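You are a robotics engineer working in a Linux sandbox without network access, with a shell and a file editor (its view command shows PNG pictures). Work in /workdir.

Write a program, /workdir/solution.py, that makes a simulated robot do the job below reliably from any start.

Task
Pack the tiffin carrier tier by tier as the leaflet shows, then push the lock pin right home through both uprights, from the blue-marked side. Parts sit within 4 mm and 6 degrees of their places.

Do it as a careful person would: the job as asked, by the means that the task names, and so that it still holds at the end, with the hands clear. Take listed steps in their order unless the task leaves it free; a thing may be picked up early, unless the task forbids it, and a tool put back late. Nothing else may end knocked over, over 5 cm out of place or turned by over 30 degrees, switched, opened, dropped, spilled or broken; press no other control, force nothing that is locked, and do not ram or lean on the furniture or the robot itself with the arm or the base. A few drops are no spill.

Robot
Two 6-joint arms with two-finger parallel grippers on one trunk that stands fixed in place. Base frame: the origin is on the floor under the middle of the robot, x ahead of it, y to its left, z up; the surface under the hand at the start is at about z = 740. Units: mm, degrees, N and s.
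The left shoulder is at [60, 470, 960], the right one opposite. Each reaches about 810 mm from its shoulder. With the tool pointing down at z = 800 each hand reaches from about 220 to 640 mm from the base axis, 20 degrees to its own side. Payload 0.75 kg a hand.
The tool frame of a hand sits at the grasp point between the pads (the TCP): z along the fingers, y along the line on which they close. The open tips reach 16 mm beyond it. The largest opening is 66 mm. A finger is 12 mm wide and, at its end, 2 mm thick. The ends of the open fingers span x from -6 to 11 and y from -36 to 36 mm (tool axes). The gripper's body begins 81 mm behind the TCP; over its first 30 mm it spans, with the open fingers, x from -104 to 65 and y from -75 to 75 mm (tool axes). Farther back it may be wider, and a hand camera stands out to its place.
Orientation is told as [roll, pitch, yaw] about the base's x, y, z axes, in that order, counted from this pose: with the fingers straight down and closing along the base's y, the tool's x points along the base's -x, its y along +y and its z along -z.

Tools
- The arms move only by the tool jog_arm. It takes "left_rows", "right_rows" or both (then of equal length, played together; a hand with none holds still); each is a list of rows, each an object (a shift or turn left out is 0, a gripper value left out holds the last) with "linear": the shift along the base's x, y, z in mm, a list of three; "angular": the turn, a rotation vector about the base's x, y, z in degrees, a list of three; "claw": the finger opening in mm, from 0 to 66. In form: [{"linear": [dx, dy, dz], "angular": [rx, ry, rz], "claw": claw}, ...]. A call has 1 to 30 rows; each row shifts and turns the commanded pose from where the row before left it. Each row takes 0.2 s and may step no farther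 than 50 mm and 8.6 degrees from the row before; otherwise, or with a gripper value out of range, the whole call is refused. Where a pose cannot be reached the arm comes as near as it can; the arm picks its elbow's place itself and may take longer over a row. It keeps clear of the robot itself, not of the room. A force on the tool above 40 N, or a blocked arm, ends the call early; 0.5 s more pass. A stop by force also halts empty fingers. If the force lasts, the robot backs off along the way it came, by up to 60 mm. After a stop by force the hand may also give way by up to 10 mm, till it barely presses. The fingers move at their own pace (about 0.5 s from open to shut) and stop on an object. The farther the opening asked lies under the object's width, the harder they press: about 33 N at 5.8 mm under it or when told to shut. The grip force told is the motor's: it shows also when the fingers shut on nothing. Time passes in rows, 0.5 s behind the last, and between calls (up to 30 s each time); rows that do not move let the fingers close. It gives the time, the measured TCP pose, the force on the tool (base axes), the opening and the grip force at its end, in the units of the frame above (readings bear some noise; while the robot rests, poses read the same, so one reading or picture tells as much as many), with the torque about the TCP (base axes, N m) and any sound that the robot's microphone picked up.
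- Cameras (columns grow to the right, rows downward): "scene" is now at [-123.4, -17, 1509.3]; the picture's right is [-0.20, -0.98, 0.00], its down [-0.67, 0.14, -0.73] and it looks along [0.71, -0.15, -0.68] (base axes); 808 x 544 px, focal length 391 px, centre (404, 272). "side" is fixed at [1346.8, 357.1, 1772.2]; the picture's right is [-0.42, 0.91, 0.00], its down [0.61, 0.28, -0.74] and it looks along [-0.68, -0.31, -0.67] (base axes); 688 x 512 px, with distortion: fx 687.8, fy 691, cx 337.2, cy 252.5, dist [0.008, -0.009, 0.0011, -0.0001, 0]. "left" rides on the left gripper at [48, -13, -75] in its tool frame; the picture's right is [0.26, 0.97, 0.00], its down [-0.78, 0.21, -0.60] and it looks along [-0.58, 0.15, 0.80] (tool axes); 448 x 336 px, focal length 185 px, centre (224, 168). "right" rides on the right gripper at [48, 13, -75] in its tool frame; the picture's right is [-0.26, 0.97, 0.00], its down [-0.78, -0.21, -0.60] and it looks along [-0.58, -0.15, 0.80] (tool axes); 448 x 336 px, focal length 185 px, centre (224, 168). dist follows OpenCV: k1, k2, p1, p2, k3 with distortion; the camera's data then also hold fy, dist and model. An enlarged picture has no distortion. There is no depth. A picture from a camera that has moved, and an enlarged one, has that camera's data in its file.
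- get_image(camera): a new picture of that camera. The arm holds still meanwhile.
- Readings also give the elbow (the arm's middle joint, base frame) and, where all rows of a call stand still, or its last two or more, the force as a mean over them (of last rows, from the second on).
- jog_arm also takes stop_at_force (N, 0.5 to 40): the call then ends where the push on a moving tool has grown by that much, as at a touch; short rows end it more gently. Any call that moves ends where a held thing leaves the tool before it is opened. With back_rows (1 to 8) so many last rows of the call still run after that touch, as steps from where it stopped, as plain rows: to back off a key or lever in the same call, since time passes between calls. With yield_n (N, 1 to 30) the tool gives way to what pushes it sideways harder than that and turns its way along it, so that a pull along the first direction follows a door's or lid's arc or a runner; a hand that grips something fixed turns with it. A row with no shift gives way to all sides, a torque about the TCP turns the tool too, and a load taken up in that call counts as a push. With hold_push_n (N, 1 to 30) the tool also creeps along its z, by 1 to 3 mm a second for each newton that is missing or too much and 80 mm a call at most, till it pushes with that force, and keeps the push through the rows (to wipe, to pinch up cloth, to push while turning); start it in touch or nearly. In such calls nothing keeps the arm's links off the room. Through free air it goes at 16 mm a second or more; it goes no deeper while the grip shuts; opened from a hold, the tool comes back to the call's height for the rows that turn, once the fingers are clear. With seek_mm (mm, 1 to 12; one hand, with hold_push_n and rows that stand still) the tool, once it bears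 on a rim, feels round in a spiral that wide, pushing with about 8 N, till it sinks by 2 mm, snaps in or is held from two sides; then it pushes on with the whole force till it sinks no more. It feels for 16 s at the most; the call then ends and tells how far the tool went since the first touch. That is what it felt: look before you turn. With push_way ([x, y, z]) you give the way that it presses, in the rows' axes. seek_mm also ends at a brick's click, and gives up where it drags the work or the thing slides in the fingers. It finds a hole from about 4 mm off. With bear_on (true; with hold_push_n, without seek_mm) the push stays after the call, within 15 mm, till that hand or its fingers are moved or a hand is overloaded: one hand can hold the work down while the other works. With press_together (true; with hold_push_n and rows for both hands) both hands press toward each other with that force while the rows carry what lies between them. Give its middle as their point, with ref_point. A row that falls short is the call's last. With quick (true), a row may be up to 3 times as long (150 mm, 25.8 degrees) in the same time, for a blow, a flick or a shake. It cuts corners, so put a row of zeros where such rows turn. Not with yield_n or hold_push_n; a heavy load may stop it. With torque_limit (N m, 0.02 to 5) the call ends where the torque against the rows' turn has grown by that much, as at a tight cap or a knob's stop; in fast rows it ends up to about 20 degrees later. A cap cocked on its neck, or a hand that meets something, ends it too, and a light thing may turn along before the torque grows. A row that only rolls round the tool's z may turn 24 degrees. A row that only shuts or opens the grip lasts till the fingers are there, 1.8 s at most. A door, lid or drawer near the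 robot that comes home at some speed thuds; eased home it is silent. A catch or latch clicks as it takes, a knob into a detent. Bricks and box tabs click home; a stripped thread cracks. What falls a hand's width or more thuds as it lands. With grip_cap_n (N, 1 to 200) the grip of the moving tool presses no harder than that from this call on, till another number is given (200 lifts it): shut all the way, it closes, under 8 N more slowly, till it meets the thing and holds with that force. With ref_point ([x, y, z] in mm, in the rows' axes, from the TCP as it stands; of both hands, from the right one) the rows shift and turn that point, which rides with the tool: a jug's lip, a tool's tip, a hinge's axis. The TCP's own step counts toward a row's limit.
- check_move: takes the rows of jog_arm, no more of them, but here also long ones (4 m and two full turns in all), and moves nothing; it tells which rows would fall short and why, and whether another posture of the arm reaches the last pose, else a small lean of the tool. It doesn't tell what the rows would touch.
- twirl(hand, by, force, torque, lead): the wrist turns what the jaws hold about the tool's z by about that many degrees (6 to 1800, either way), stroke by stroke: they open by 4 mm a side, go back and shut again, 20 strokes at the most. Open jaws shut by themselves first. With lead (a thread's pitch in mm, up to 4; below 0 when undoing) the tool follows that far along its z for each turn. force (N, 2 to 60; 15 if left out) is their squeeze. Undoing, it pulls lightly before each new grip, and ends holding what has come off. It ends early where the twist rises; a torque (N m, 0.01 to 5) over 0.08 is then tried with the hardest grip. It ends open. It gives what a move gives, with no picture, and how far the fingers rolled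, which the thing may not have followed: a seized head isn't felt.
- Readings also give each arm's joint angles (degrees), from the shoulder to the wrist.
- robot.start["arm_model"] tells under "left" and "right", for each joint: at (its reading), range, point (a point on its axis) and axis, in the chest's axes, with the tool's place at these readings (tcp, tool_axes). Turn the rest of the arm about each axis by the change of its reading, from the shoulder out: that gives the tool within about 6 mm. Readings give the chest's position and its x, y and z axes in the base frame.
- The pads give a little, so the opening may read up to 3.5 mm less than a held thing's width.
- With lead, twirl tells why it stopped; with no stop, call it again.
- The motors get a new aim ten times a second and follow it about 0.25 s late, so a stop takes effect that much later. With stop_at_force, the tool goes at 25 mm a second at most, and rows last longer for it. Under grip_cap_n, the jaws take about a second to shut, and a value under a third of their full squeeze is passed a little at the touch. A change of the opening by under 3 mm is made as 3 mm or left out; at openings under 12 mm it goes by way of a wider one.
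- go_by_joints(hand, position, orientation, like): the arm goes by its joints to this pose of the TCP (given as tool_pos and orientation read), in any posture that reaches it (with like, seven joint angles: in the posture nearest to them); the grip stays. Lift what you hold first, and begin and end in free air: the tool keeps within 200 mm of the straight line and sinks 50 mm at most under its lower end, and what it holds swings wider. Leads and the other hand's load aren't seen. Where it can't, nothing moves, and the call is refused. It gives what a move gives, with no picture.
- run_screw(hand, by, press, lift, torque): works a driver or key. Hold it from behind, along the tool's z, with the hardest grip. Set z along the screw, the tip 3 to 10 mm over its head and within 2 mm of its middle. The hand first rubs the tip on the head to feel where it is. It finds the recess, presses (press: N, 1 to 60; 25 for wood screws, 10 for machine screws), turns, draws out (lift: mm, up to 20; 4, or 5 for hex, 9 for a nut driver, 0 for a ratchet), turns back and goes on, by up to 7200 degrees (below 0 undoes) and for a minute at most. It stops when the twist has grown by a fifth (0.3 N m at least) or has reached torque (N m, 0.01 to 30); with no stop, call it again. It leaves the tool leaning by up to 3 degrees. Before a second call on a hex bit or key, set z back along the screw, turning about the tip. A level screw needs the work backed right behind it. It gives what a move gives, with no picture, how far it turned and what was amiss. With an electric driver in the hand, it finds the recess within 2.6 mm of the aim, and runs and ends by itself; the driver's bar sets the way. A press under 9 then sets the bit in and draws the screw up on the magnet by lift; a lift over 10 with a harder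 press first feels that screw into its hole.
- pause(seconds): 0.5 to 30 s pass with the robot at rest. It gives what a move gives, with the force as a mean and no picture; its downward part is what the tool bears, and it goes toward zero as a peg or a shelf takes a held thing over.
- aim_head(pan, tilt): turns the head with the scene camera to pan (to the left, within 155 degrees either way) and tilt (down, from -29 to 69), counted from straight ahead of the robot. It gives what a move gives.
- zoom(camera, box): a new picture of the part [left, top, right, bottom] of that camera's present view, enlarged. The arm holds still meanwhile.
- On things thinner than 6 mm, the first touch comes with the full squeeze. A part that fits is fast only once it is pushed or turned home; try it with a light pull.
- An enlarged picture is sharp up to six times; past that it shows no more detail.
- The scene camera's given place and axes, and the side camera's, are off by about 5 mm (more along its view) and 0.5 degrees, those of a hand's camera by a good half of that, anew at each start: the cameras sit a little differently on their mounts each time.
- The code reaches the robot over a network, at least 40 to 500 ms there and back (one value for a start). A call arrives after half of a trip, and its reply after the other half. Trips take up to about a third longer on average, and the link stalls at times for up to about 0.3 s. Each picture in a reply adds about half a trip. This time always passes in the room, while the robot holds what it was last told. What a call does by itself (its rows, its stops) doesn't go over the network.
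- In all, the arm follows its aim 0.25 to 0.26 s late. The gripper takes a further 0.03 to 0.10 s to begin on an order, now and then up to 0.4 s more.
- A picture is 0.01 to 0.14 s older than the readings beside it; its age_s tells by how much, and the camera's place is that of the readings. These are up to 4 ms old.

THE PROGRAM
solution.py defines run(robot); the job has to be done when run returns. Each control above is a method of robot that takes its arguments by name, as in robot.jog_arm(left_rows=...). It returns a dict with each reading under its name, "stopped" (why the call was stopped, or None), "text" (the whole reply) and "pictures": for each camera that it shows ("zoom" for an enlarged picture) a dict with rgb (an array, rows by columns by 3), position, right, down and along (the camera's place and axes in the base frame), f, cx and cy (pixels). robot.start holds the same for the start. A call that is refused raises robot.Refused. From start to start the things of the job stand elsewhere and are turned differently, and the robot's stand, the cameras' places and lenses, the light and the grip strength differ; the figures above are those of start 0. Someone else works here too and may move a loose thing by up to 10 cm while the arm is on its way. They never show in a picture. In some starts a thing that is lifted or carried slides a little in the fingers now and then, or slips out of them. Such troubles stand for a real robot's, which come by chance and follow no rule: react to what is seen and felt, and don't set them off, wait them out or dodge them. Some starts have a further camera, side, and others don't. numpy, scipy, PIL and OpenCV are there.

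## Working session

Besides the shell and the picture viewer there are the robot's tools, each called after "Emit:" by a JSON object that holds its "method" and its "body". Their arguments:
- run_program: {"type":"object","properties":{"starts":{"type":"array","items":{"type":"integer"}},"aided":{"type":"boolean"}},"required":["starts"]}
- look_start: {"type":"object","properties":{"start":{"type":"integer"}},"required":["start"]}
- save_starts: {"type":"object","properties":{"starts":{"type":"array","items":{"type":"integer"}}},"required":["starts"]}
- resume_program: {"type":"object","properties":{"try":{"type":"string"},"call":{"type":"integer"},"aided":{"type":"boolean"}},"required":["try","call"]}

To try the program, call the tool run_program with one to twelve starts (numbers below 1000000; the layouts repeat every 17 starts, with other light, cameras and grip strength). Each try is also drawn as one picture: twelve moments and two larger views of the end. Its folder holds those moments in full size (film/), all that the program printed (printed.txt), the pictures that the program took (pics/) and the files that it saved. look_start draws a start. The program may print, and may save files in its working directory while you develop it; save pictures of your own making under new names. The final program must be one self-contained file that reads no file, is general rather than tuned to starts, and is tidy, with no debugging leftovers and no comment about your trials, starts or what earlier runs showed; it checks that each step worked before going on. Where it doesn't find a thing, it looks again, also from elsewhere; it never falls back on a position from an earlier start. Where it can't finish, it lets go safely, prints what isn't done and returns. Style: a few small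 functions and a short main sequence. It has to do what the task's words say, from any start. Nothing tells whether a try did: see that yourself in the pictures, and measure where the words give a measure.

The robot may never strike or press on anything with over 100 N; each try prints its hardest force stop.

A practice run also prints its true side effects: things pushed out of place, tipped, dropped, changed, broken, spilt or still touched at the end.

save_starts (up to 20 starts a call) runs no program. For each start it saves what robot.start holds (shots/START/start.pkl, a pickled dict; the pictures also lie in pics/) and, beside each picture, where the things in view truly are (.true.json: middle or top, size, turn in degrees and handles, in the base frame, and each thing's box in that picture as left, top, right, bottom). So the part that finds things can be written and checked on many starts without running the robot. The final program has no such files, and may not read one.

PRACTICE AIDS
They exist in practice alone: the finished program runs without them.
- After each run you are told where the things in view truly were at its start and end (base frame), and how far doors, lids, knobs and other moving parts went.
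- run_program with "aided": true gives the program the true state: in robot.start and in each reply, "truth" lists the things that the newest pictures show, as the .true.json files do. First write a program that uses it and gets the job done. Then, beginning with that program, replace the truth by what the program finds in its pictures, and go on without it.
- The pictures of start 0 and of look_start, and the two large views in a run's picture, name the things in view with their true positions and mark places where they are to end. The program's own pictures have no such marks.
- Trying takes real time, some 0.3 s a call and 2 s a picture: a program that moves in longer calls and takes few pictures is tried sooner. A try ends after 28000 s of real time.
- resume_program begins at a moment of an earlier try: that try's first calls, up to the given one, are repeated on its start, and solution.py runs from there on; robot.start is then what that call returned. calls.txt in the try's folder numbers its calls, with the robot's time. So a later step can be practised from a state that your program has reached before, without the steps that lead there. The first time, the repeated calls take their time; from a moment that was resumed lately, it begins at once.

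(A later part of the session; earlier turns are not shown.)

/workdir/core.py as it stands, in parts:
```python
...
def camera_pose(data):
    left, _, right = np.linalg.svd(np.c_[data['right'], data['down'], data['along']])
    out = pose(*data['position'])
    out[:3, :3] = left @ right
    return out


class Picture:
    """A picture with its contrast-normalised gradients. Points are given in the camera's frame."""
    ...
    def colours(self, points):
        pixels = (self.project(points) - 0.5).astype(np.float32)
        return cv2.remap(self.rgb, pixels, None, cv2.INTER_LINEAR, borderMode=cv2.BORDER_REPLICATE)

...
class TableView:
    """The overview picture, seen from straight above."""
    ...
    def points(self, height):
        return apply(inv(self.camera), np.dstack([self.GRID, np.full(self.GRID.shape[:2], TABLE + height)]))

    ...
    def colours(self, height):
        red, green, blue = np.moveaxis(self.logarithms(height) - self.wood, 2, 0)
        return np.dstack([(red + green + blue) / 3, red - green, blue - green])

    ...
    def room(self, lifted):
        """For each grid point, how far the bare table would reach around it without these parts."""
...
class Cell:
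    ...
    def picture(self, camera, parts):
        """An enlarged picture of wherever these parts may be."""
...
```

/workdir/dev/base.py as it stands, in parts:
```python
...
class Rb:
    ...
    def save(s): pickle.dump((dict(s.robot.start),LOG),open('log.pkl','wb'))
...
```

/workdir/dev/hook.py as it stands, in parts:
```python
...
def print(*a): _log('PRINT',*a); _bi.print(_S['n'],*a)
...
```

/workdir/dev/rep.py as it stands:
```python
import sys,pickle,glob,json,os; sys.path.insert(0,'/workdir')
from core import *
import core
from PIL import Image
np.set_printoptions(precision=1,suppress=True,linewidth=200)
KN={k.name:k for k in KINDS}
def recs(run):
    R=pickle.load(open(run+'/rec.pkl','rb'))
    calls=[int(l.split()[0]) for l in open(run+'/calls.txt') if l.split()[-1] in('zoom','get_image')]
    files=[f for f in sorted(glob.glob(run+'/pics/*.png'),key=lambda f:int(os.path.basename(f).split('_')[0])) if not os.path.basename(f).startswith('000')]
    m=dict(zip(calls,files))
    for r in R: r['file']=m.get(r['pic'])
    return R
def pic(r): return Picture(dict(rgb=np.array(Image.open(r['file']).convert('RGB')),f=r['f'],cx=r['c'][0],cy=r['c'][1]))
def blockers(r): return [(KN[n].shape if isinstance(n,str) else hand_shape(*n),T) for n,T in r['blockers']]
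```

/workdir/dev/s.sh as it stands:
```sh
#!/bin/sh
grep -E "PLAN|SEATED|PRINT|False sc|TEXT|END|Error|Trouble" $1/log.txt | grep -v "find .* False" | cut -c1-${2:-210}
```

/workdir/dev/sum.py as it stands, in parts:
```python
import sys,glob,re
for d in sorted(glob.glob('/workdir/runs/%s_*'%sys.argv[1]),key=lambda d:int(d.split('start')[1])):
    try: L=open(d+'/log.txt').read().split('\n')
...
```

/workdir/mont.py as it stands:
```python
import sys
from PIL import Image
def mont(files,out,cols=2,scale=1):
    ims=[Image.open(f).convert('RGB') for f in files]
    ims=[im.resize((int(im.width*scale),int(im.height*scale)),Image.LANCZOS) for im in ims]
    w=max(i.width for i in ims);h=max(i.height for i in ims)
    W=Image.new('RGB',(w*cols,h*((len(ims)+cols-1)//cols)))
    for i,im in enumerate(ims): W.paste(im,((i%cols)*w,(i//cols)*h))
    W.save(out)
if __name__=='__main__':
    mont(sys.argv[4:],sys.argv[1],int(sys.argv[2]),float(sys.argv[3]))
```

View /tmp/a.png

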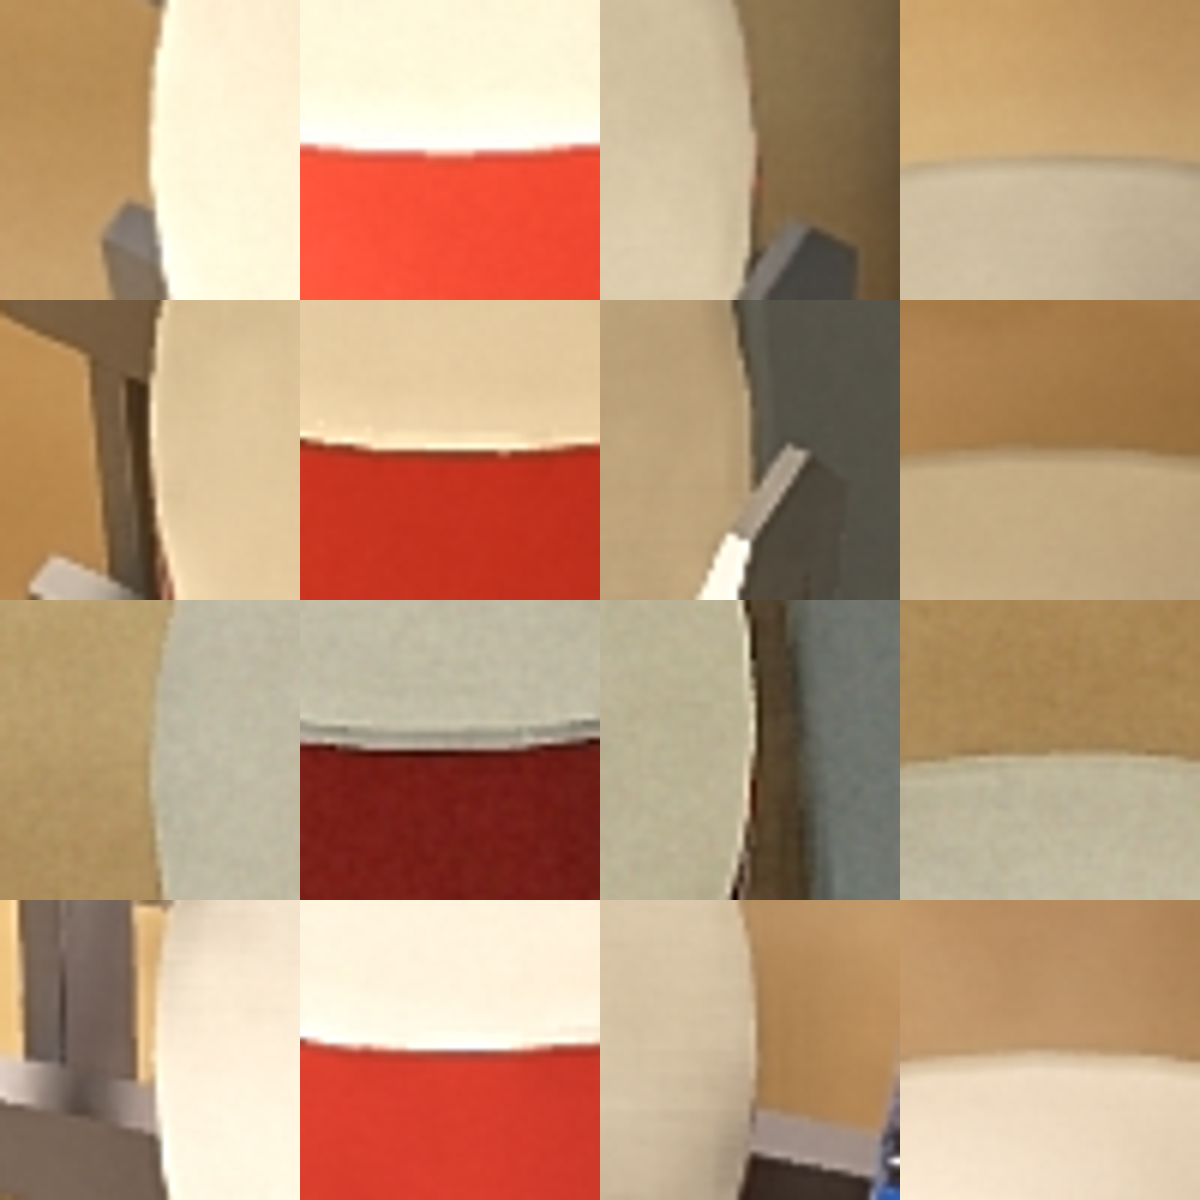

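```bash
cd /workdir && awk '$1>=60' runs/017_start3/log.txt | grep -v room | cut -c1-190 | head -90; tail -5 runs/017_start3/printed.txt | cut -c1-400
```

```text
 60   94    scene/lock pin True sc 0.76 n 142 d [ 0.5  0.8  0.6  0.2 -0.2  0.4] err [ 1.6 -2.3 -6.6] h-1.5 l6.2/90
 61   94 PLAN frame 0 None
 61   94 PLAN green tier 2 ('1.3', 'left', 'lean 0', array([448.2, 177.7, 749. ]), array([345.5, -39.6, 743.8]), '-90', '0.0')
 61   94 PICK green tier
 61   94 PARK
 63  116  move left 40 to [485.8 131.8 862.6] miss [-1.  -0.5 -2.5] [-0.1  0.3 -0.2] q [-38.  45.  59.  -1.  77. -76.] F [1.0, -0.2, 2.5]
 64  118  claw 18 18.0
 65  118    fingers True sc 0.84 n 74 d [ 1.4 -0.3 -4.  -0.1 -0.   0.1] 
 66  118    left/green tier True sc 0.86 n 217 d [13.3  0.8  2.1  1.5 -5.4  1.7] err [-3.2 -0.7  0. ] h0.5 l0.5/0
 67  121  move left 5 to [488.1 131.1 824.2] miss [ 1.2  0.5 -0.7] [-0.1 -0.1 -0. ] q [-40.  49.  58.   5.  74. -80.] F [-10.3, 9.4, 0.3]
 68  121    left/green tier True sc 0.89 n 198 d [-0.1 -0.7  0.1 -0.  -0.3  0. ] err [-3.1 -0.9 -0. ] h0.5 l0.5/0
 69  123  move left 5 to [486.9 130.8 789.5] miss [ 0.1  0.1 -0.4] [-0.2  0.  -0.1] q [-40.  52.  60.   6.  70. -80.] F [1.3, -0.5, 2.8]
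 70  125  claw 0 1.4
 71  127  move left 6 to [485.7 131.4 808.2] miss [-1.1  0.5 -6. ] [-0.6  0.1  0.1] q [-40.  50.  58.   6.  73. -80.] F [1.2, -0.5, -6.8]
 72  127    left/green tier True sc 0.80 n 101 d [-2.5 -0.9 -0.6 -0.7  0.2  1.4] err [-3.6 -1.3  0.2] h-0.2 l0.4/0
 72  127 PLAN green tier 2 ('1.5', 'left', 'lean 1', array([446.3, 175.8, 768.2]), array([345.8, -40.7, 743.8]), '-90', '0.0')
 72  127 PUT green tier
 74  136  move left 33 to [286.5 -32.4 969.1] miss [-1.1  1.2 -2.3] [-0.3  0.4  0. ] q [-67.  46.  36.   6.  98.  32.] F [9.2, -21.0, 1.7]
 75  136    left/green tier True sc 0.81 n 99 d [ 0.  -0.2  0.  -0.3 -0.2 -0. ] err [-6.3 -1.  -0.2] h0.8 l0.1/1
 75  136 LINE_UP green tier 187.0 2
 76  138  move left 1 to [286.7 -32.7 972.5] miss [-1.1  1.2  1.4] [-0.3 -0.1  0.1] q [-67.  46.  36.   7.  98.  32.] F [-5.9, 13.3, -5.1]
 77  138    left/frame True sc 0.81 n 220 d [-2.7 -3.5 -3.4  0.4  1.1  0.1] err [-2.5 -0.7  0.3] h-0.1 l0.1/0
 77  138    left/green tier True sc 0.88 0.50 n 117 d [ 0.4 -0.2 -6.5 -0.3 -0.9 -0.1] err [-2.2 -0.5  3.4] h0.6 l2.1/2
 78  138    scene/frame True sc 0.79 n 431 d [-0.1  0.1 -0.2  0.  -0.   0. ] err [-2.4 -0.6  0.3] h-0.1 l0.1/0
 78  138    scene/green tier True sc 0.78 n 112 d [-0.4  0.5 -2.5  0.6  0.2  0. ] err [-2.  -0.3  0.5] h0.4 l1.9/2
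 79  141  move left 1 to [286.7 -33.9 979.8] miss [-0.2  0.9  2.1] [-0.  -0.1 -0.1] q [-68.  50.  27.   7. 105.  31.] F [-6.2, 18.0, -5.5]
 80  141    left/frame True sc 0.71 n 208 d [ 0.3  0.9 -0.3  0.2  0.1 -0.1] err [-2.6 -0.8  0.2] h0.1 l0.1/0
 80  141    left/green tier True sc 0.88 n 117 d [-0.  -0.   0.3 -0.1 -0.1  0. ] err [-1.8 -0.9  0.9] h0.2 l0.2/1
 81  141    scene/frame True sc 0.79 n 432 d [-0.1  0.1 -0.2 -0.   0.  -0. ] err [-2.6 -0.7  0.2] h0.1 l0.1/0
 81  141    scene/green tier True sc 0.88 n 118 d [-0.1 -0.  -1.2  0.2  0.1 -0. ] err [-1.9 -0.9  0. ] h0.2 l0.1/1
 82  143  move left 1 to [286.8 -34.9 978. ] miss [-0.2  0.   0.5] [ 0.  -0.1  0. ] q [-68.  50.  26.   7. 105.  31.] F [-7.1, 16.7, -4.9]
 83  143    left/frame True sc 0.73 n 210 d [ 0.1  0.1 -0.4 -0.   0.1 -0.3] err [-2.6 -0.9  0.2] h-0.1 l0.1/0
 83  143    left/green tier True sc 0.88 n 117 d [ 0.   0.   0.2 -0.1 -0.1  0. ] err [-2.4 -0.5  0.3] h0.2 l0.1/1
 84  143    scene/frame True sc 0.79 n 432 d [-0.1  0.  -0.  -0.1 -0.   0. ] err [-2.6 -0.8  0.2] h-0.1 l0.1/0
 84  143    scene/green tier True sc 0.86 n 116 d [-0.3  0.4 -0.4  0.1  0.  -0. ] err [-2.2 -0.4  0. ] h0.2 l0.1/1
 84  143 LINE_UP green tier 167.0 2
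 85  146  move left 3 to [287.9 -36.2 956. ] miss [ 0.9 -1.3 -1.5] [ 0.2  0.1 -0.2] q [-68.  49.  32.   7. 100.  31.] F [6.7, -19.8, 0.9]
 86  146    left/frame True sc 0.87 n 173 d [-0.5 -0.6 -0.4 -0.2  0.  -0.1] err [-2.7 -0.6  0.2] h-0.2 l0.1/0
 86  146    left/green tier True sc 0.88 n 117 d [ 0.  -0.1  0.2 -0.1 -0.   0. ] err [-2.2 -0.3  0. ] h0.1 l0.1/1
 87  146    scene/frame True sc 0.80 n 397 d [ 0.1 -0.   0.1 -0.1 -0.   0.2] err [-2.6 -0.7  0.2] h-0.0 l0.1/0
 87  146    scene/green tier True sc 0.89 n 101 d [-0.1  0.4 -0.1  0.1  0.1 -0.1] err [-1.9 -0.3  0. ] h0.1 l0.1/1
 88  148  move left 1 to [288.  -35.  954.2] miss [ 0.8 -0.3 -3.3] [ 0.2  0.4 -0.1] q [-68.  49.  33.   7. 100.  31.] F [8.6, -22.6, 2.0]
 89  148    left/frame True sc 0.85 n 174 d [-0.3 -0.4 -0.1 -0.2 -0.1 -0.1] err [-2.6 -0.5  0.2] h-0.2 l0.1/0
 89  148    left/green tier True sc 0.86 n 117 d [ 0.  -0.1  0.1 -0.  -0.   0. ] err [-2.5 -0.4  0.2] h0.1 l0.4/1
 90  148    scene/frame True sc 0.80 n 389 d [ 0.2  0.1  0.1 -0.1 -0.   0.1] err [-2.5 -0.6  0.2] h-0.1 l0.1/0
 90  148    scene/green tier True sc 0.91 n 100 d [ 0.1  0.2 -0.1  0.   0.1 -0.1] err [-2.3 -0.5  0.2] h0.1 l0.4/1
 90  148 LINE_UP green tier 14 1.2
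 91  153  move left 19 to [288.1 -35.3 807.4] miss [ 1.1 -0.6  2.8] [-0.3 -0.1 -0.3] q [-68.  52.  55.   8.  74.  29.] F [0.1, -1.4, 2.2]
 92  154  move left 1 to [287.2 -35.2 805.2] miss [-0.3 -0.6  0.7] [0.1 0.  0.1] q [-68.  53.  55.   7.  74.  30.] F [-1.6, 1.2, 1.9]
 93  154    left/frame True sc 0.84 n 48 d [ 0.2 -1.1  0.2 -0.1  0.  -0. ] err [-2.6 -0.7  0.2] h-0.1 l0.1/0
 93  154    left/green tier True sc 0.85 n 115 d [ 0.1 -0.1  0.1 -0.1 -0.1 -0. ] err [-2.8 -0.9  0.6] h-0.2 l0.2/1
 94  154    scene/frame False sc 0.47 0.46 n 183 d [-0.   0.2  0.1  0.  -0.1 -0.2] err [-2.6 -0.6  0.2] h-0.1 l0.1/0
 94  154    scene/green tier None sc 0.82 n 36 d [-0.8 -0.2 -0.3  0.2  0.1 -0. ] err [-2.8 -0.9  1.6] h-0.2 l0.2/1
 95  157  move left 1 to [288.7 -32.3 801.1] miss [ 1.3  2.2 -3.2] [-0.   0.4  0.1] q [-68.  53.  56.   8.  73.  30.] F [2.9, -5.6, -3.7]
 96  158  move left 1 to [287.9 -35.9 804.7] miss [ 0.6 -1.3  0.4] [ 0.1 -0.2 -0.1] q [-68.  53.  55.   7.  73.  30.] F [1.1, 0.3, -7.1]
 97  159  move left 1 to [287.6 -34.8 803. ] miss [ 0.3 -0.3 -1.3] [-0.2 -0.1  0.1] q [-68.  53.  56.   8.  73.  30.] F [8.3, -17.8, -5.3]
 98  159    left/frame True sc 0.83 n 54 d [ 0.2 -0.3  0.1 -0.1 -0.1  0.1] err [-2.7 -0.7  0.2] h-0.0 l0.1/0
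 98  159    left/green tier True sc 0.85 n 116 d [ 0.1 -0.1  0.1 -0.  -0.1 -0. ] err [-2.7 -0.7  0.4] h-0.3 l0.3/1
 99  159    scene/frame False sc 0.48 0.48 n 196 d [-0.2  0.2  0.1  0.1 -0.1 -0.3] err [-2.7 -0.7  0.2] h-0.0 l0.1/0
 99  159    scene/green tier None sc 0.75 n 31 d [-0.4  0.   0.  -0.   0.1 -0.1] err [-2.7 -0.7  0.4] h-0.3 l0.3/1
100  161  move left 1 to [287.2 -34.3 805.2] miss [-0.   0.4  0.9] [-0.   0.1 -0.1] q [-68.  52.  56.   8.  74.  30.] F [0.7, -0.1, -7.0]
101  161    left/frame True sc 0.82 n 51 d [-0.1 -0.2  0.2  0.1  0.1 -0.1] err [-2.8 -0.6  0.2] h-0.2 l0.1/0
101  161    left/green tier True sc 0.87 n 115 d [ 0.1 -0.1  0.  -0.   0.  -0.1] err [-3.  -1.   0.1] h0.2 l0.2/0
102  161    scene/frame False sc 0.47 0.47 n 195 d [-0.1 -0.1  0.1  0.  -0.1  0.1] err [-2.8 -0.6  0.2] h-0.2 l0.1/0
102  161    scene/green tier None sc 0.73 n 36 d [-0.4  0.1  0.1 -0.1  0.  -0.1] err [-3.  -1.   0.1] h0.2 l0.2/0
103  164  move left 1 to [288.7 -34.4 804.6] miss [1.5 0.1 0.3] [-0.2 -0.2 -0.2] q [-68.  52.  56.   8.  73.  30.] F [5.7, -15.0, -4.9]
104  165  move left 1 to [287.2 -35.2 806.8] miss [ 0.1 -0.7  2.5] [-0.1 -0.1  0. ] q [-68.  52.  56.   8.  73.  30.] F [-5.0, 14.2, -1.0]
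105  165    left/frame True sc 0.77 n 56 d [ 0.2 -0.4 -0.5 -0.1 -0.1  0.2] err [-3.1 -0.7  0.2] h0.0 l0.1/0
105  165    left/green tier True sc 0.84 n 115 d [-0.1 -0.   0.  -0.  -0.1  0.1] err [-3.3 -1.4  0.7] h-0.1 l0.2/1
106  165    scene/frame False sc 0.47 0.47 n 200 d [-0.4  0.   0.1  0.   0.  -0.1] err [-3.1 -0.7  0.2] h0.0 l0.1/0
106  165    scene/green tier None sc 0.84 n 35 d [-0.6 -0.1 -0.1  0.1  0.1 -0. ] err [-3.3 -1.4  0.7] h-0.1 l0.2/1
107  169  move left 8 to [286.8 -34.2 791.8] miss [-0.1  0.5  4.1] [-0.2 -0.4  0.2] q [-68.  53.  57.   7.  71.  30.] F [-3.7, 8.8, 6.6]
108  169    left/frame None sc 0.82 n 38 d [ 0.3 -0.2  0.4  0.   0.1  0.3] err [-2.1 -0.7  0.2] h0.0 l0.1/0
108  169    left/green tier True sc 0.86 n 115 d [ 0.2  0.   0.1  0.1 -0.1 -0.1] err [-2.7 -1.7  0.5] h-0.2 l0.6/1
109  169    scene/frame False sc 0.45 0.45 n 181 d [-0.2 -0.3  0.   0.  -0.1 -0.3] err [-2.1 -0.7  0.2] h0.0 l0.1/0
109  169    scene/green tier None sc 0.73 n 28 d [-0.8 -0.3 -0.2 -0.1  0.1 -0. ] err [-2.7 -1.7  0.5] h-0.2 l0.6/1
109  169 PRINT Looking again: the frame is not where it was expected
109  169 REGROUP
110  169    left/green tier True sc 0.84 n 117 d [-0.2 -0.1  0.1 -0.1  0.1  0.2] err [-3.6 -1.6  0.5] h-0.0 l0.4/1
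110  169 PARK
112  180 TEXT ['stops so far: 1, the hardest at 41 N', 'stopped in row 7 (left hand): the force on the tool passed its limit at 41 N (the readings are from after the stop); the commanded pos
113  181 Traceback (most recent call last):
  File "solution.py", line 1330, in persist
    step()
    ~~~~^^
  File "solution.py", line 1349, in <lambda>
    persist(cell, lambda: len(cell.packed(kind)) == kind.count, lambda: pack_one(cell, kind), 2 * kind.count + 3)
                                                                        ~~~~~~~~^^^^^^^^^^^^
  File "solution.py", line 1302, in pack_one
    plan = transfer(cell, parts, seats)
109 Looking again: the frame is not where it was expected
on the tool passed its limit at 41 N (the readings are from after the stop); the commanded pose is now the measured one
```

```bash
cd /workdir && dev/s.sh runs/017_start2 200 | head -30; cat dev/lay.py dev/fake.py dev/f1.py; python3 - <<'E'
import sys; sys.path.insert(0,'/workdir')
from mont import mont
import glob
mont(['runs/017_start3/o0109.jpg', sorted(glob.glob('runs/017_start2/pics/*_scene.png'))[1]],'/tmp/a.png',2)
print(sorted(glob.glob('runs/017_start2/pics/*_scene.png'))[:4])
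E
```

```text
 24   21 PLAN chutney pot 694 ('0.3', 'right', 'lean 0', array([343.9, -94.8, 738.3]), array([ 502., -546.,  740.]), '-105', '0.2')
 37   61 PLAN chutney pot 694 ('0.2', 'right', 'lean 0', array([346.3, -94.1, 765.2]), array([ 502., -546.,  740.]), '-105', '0.2')
 69   93 PLAN frame 151 ('2.4', 'right', 'lean 0', array([482.7, -80. , 739.9]), array([358.,   6., 740.]), '-120', '2.2')
 84  123 PLAN frame 151 ('2.3', 'right', 'lean 1', array([475.1, -81.4, 755.2]), array([358.,   6., 740.]), '-120', '2.2')
112  146 PLAN frame 0 None
112  146 PLAN green tier 2 None
112  146 PLAN green tier 2 ('0.0', 'left', 'lean 0', array([416.2, 153.5, 748.3]), array([359.4,   6.5, 743.9]), '-120', '0.0')
112  146 PLAN green tier 2 ('1.3', 'right', 'lean 10', array([416.2, 153.5, 748.3]), array([359.4,   6.5, 743.9]), '-120', '0.0')
112  146 PLAN green tier 111 ('18.7', 'left', 'lean 20', array([416.2, 153.5, 748.3]), array([514.,  -6., 740.]), '-60', '6.4')
125  177 PLAN green tier 111 ('9.2', 'left', 'lean 20', array([412.9, 153.9, 769.1]), array([514.,  -6., 740.]), '-60', '6.4')
139  203 PLAN green tier 2 ('4.5', 'right', 'lean 10', array([513.7,  -6.4, 738.9]), array([358.2,   7.2, 743.9]), '-120', '0.0')
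152  236 PLAN green tier 2 ('0.3', 'right', 'lean 10', array([512.4,  -7.6, 757.7]), array([358.2,   7.3, 743.9]), '-120', '0.0')
167  254 SEATED green tier True [-0.5 -0.4  0.   0.3 -0.  -0. ] TRUE [([363.0, 11.0, 829.0], -120.0, 0, [740.0, 919.0]), ([363.0, 11.0, 769.0], -120.0, 1, [744.0, 794.0])]
173  261 SEATED green tier True [-0.2 -0.4 -0.3 -0.1 -0.1 -1.4] TRUE [([363.0, 11.0, 829.0], -120.0, 0, [740.0, 919.0]), ([363.0, 11.0, 768.0], -120.0, 0, [744.0, 792.0])]
173  261 PLAN rice box 2 None
173  261 PLAN rice box 2 ('1.2', 'left', 'lean 12', array([ 635.1, -510.4,  749.2]), array([335.7,  21.3, 749.6]), '60', '0.0')
173  261 PLAN rice box 2 ('7.1', 'right', 'lean 24', array([ 635.1, -510.4,  749.2]), array([335.7,  21.3, 749.6]), '60', '0.0')
173  261 PLAN rice box 646 ('7.5', 'right', 'lean 12', array([ 635.1, -510.4,  749.2]), array([ 514., -114.,  740.]), '105', '7.1')
184  285 PLAN rice box 646 ('7.2', 'right', 'lean 15', array([ 649.1, -516.9,  762.7]), array([ 514., -114.,  740.]), '105', '7.1')
197  306 PLAN rice box 2 ('7.0', 'right', 'lean 24', array([ 513.7, -113.6,  740.9]), array([336.4,  21.5, 749.6]), '60', '0.0')
206  320 PLAN rice box 2 ('4.4', 'right', 'lean 24', array([ 512.9, -115.6,  761.3]), array([336.4,  21.5, 749.6]), '60', '0.0')
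214  332    scene/frame False sc 0.45 0.44 n 158 d [-0.2  0.1  0.1  0.2  0.5  0.2] err [-3.8 -3.5  0.2] h-0.0 l0.0/0
218  335    scene/frame False sc 0.47 0.46 n 151 d [-0.1 -0.3 -0.1 -0.2  0.1  0.4] err [-3.7 -3.6  0.2] h0.1 l0.1/0
221  339    scene/frame False sc 0.53 0.49 n 173 d [-0.1 -0.9  0.8 -0.3  0.6  1.3] err [-3.6 -3.3  0.2] h0.1 l0.1/0
221  339 SEATED rice box True [ 1.  -0.8  1.2  0.3 -0.6 -0.1] TRUE [([363.0, 11.0, 829.0], -120.0, 0, [740.0, 919.0]), ([339.0, 26.0, 767.0], 60.0, 1, [750.0, 785.0])]
227  346    scene/frame False sc 0.46 0.37 n 193 d [ 5.8 -1.3  0.1 -0.1  0.5 20.1] err [-3.5 -3.1  0.2] h-0.4 l0.1/0
227  346 SEATED rice box True [ 0.9 -1.8  0.4 -0.5 -0.2  0.1] TRUE [([363.0, 11.0, 829.0], -120.0, 0, [740.0, 919.0]), ([340.0, 26.0, 767.0], 60.0, 0, [750.0, 784.0])]
227  346 PLAN rice box 1 None
227  346 PLAN rice box 1 None
227  346 PLAN rice box 1 ('8.0', 'right', 'lean 24', array([ 567.8, -256.4,  753.4]), array([382. ,  -4.4, 749.2]), '-120', '0.0')
import json,glob,numpy as np,cv2
ims=[]
col={'green tier':(0,160,0),'yellow tier':(0,200,220),'red tier':(0,0,220),'tiffin lid':(120,120,120),'rice box':(200,200,200),'curry box':(0,128,255),'chutney pot':(0,220,100),'lock pin':(255,0,0),'tiffin frame':(0,0,0)}
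for s in range(17):
    th={}
    for f in sorted(glob.glob('shots/%d/pics/*.true.json'%s)):
        d=json.load(open(f)); d=d if isinstance(d,list) else d.get('things',d)
        for t in d: th[(t['name'],tuple(t['centre']))]=t
    im=np.full((230,460,3),255,np.uint8); P=lambda x,y:(int((690-y)/3),int((840-x)/3))
    for t in th.values():
        x,y,z=t['centre']; a=np.radians(t['yaw']); n=t['name']; R=np.array([[np.cos(a),-np.sin(a)],[np.sin(a),np.cos(a)]])
        if n in('green tier','yellow tier','red tier','tiffin lid','tiffin frame','chutney pot'):
            cv2.circle(im,P(x,y),7 if 'pot' in n else 20,col[n],2)
            if n=='tiffin frame': cv2.arrowedLine(im,P(x,y),P(*(R@(70,0)+(x,y))),(255,0,0),2)
        else:
            w,h=t['size'][:2]; 
            if 'pin' in n: w,h=182,20
            cv2.polylines(im,[np.array([P(*(R@(i*w/2,j*h/2)+(x,y))) for i,j in((1,1),(1,-1),(-1,-1),(-1,1))])],True,col.get(n,(180,130,180)),1+('board' not in n))
    cv2.circle(im,P(60,470),180,(200,200,255),1); cv2.circle(im,P(60,-470),180,(255,200,200),1)
    cv2.line(im,P(230,690),P(230,-690),(0,0,0),1); cv2.putText(im,str(s),(3,16),0,.6,(0,0,0),2); cv2.rectangle(im,(0,0),(459,229),(0,0,0))
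    ims.append(im)
ims+=[ims[0]*0]*3
cv2.imwrite('pics/m.png',np.vstack([np.hstack(ims[i:i+4]) for i in range(0,20,4)]))
import sys,pickle,json; sys.path.insert(0,'/workdir')
from core import *
import core
np.set_printoptions(precision=1,suppress=True,linewidth=200)
class R: pass
def fake(start=0):
    r=R(); r.start=pickle.load(open('/workdir/shots/%d/start.pkl'%start,'rb'))
    c=object.__new__(Cell); c.robot=r; c.belief=Belief(); c.arms=[Arm(h,r,c.belief) for h in('left','right')]
    c.parts=[]; c.fences=np.zeros((0,3)); return c
def add(c,kind,T,holder=None):
    p=Part(kind,c.belief); p.set(T,np.ones(6),holder); c.parts.append(p); return p
from fake import *
c=fake(); arm=c.arms[1]
def best(part,seats):
    grips,costs=zip(*part.kind.grips); grips=np.array(grips); costs=np.array(costs,float)
    pts=obstacles(c,part); out=(np.inf,0); anyreach=False
    opts=[]
    for s in seats:
        t=costs+sum(arm.strain(seat_pose(s,part,d)@grips) for d in(0,s.pauses[0]))/2
        opts+=[(t[g],g,s) for g in np.flatnonzero(np.isfinite(t))]
    for t,g,s in sorted(opts,key=lambda o:o[0])[:400]:
        if t>out[0]: break
        way=[seat_pose(s,part,d)@grips[g] for d in np.linspace(0,s.pauses[0],5)]; way+=[way[0]@pose(z=-b) for b in(30,75)]
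        t+=crowding(arm,way,part.kind.width+7,pts)
        out=min(out,(t,180-lean(grips[g])))
    return out,len(opts)
for d in (450,500,540,570,600,630):
    row=[]
    for rel in range(0,180,30):
        c.parts=[]; F=pose(*arm.shoulder[:2],740,rz=45)@pose(d,rz=rel)
        f=add(c,FRAME,F); g=add(c,GREEN,F@pose(z=4),f); b=add(c,RICE,pose(0,0,0))
        row.append(' '.join('%4.1f/%2.0f'%best(b,[s])[0] for s in seats_for(c,RICE)))
    print(d,' | '.join(row))
['runs/017_start2/pics/000_scene.png', 'runs/017_start2/pics/002_scene.png', 'runs/017_start2/pics/009_scene.png', 'runs/017_start2/pics/083_scene.png']
```

```bash
cd /workdir && python3 mont.py /tmp/a.png 2 1 runs/017_start3/o0109.jpg runs/017_start2/pics/009_scene.png runs/017_start2/pics/083_scene.png  && python3 dev/lay.py
```

```text
(no output)
```

View /tmp/a.png

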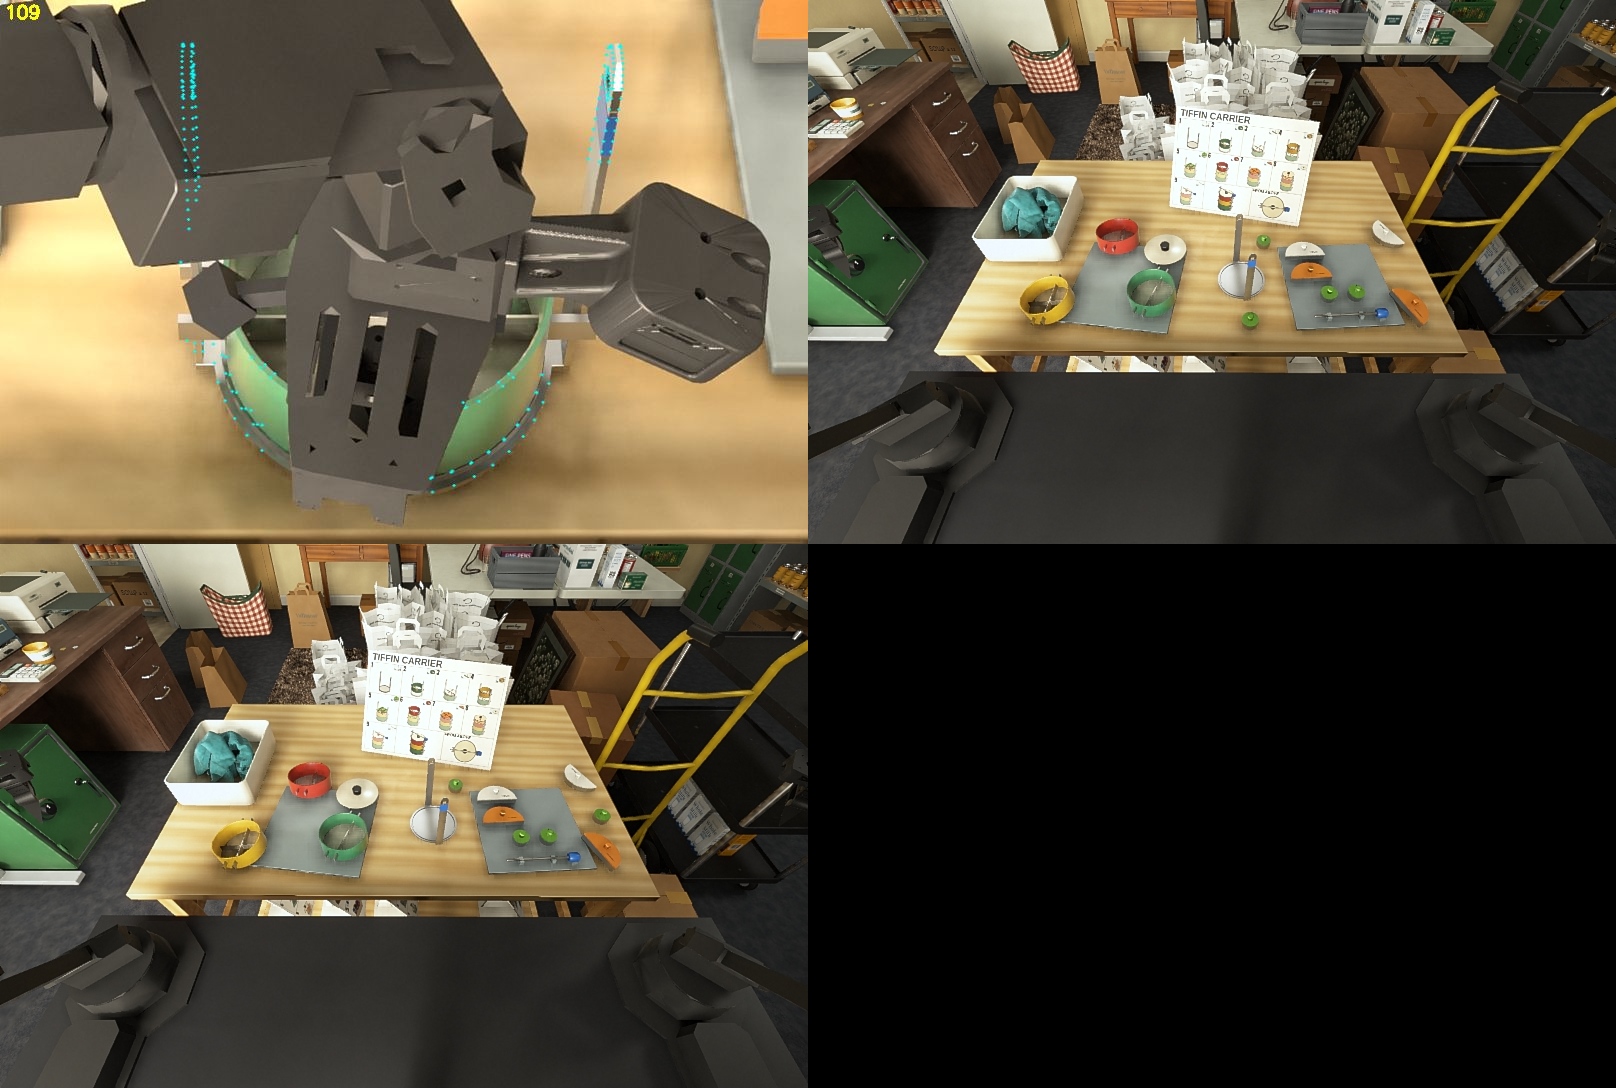

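View /workdir/pics/m.png

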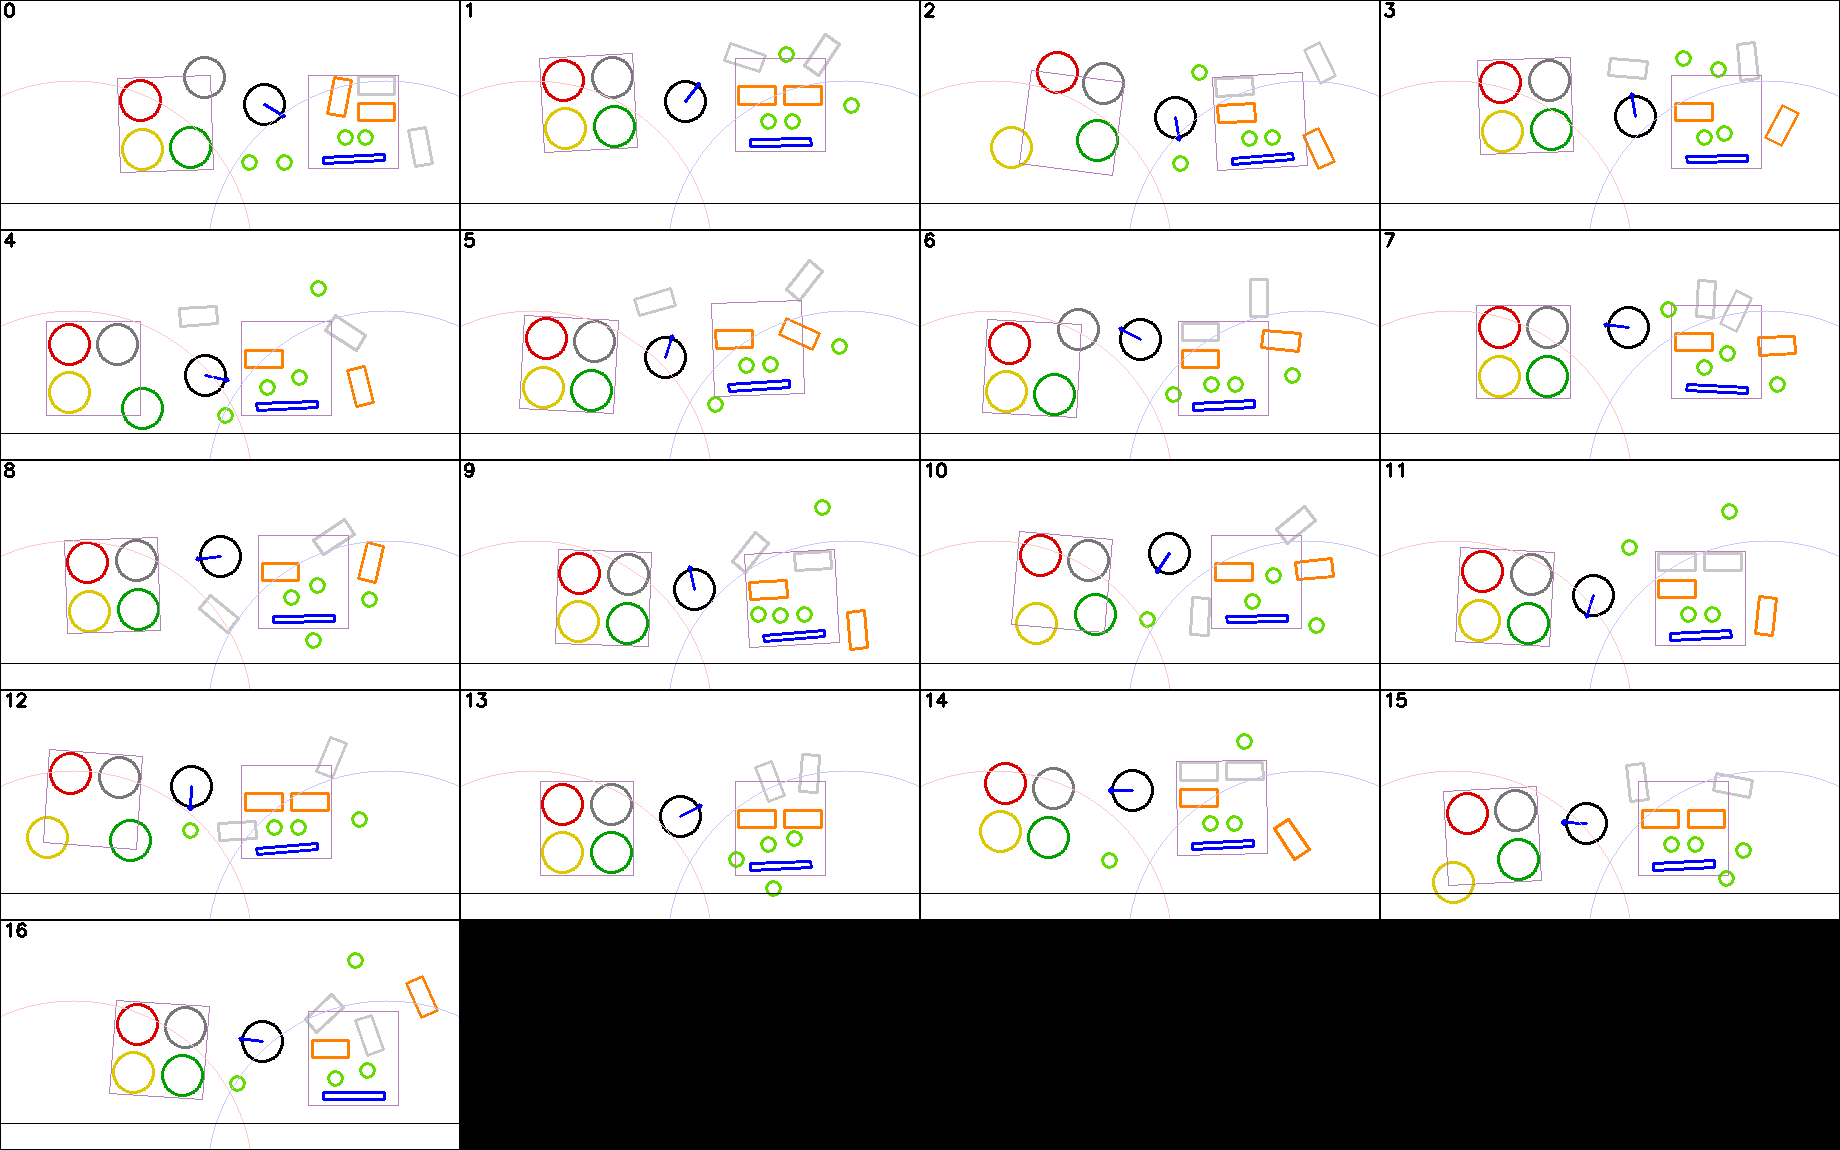

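```bash
cd /workdir && cat > dev/room.py <<'E'
import sys; sys.path.insert(0,'/workdir/dev')
from rep import *
from mont import mont
out=[]
for run in sys.argv[1:]:
    run='/workdir/runs/'+run
    f=sorted(glob.glob(run+'/pics/*_scene.png'))[2]; d=json.load(open(f[:-4]+'.json')); d['rgb']=np.array(Image.open(f).convert('RGB'))
    v=TableView(Picture(d),camera_pose(d)); room=v.room([])
    im=v.picture.colours(v.points(0)).clip(0,255).astype(np.uint8).copy()
    im[room<=0]=im[room<=0]//2+np.array([0,0,100],np.uint8); im[(abs(room-74)<2)]=(255,0,0)
    im=np.ascontiguousarray(im[:200,60:-60][::-1,::-1]); cv2.putText(im,run[-9:],(3,14),0,.5,(255,255,255))
    edge=v.GRID[:,0,0][(room[:,200:260]>0).mean(1).__gt__(.5).argmax()]; print(run,edge)
    o='/tmp/r%d.png'%len(out); Image.fromarray(im).save(o); out.append(o)
mont(out,'/tmp/a.png',3,1.6)
E
python3 dev/room.py 017_start{2,3,4,5,6,7,8,9} 016_start0
```

```text
/workdir/runs/017_start2 265.0
/workdir/runs/017_start3 220.0
/workdir/runs/017_start4 211.0
/workdir/runs/017_start5 232.0
/workdir/runs/017_start6 226.0
/workdir/runs/017_start7 274.0
/workdir/runs/017_start8 271.0
/workdir/runs/017_start9 217.0
/workdir/runs/016_start0 262.0
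```

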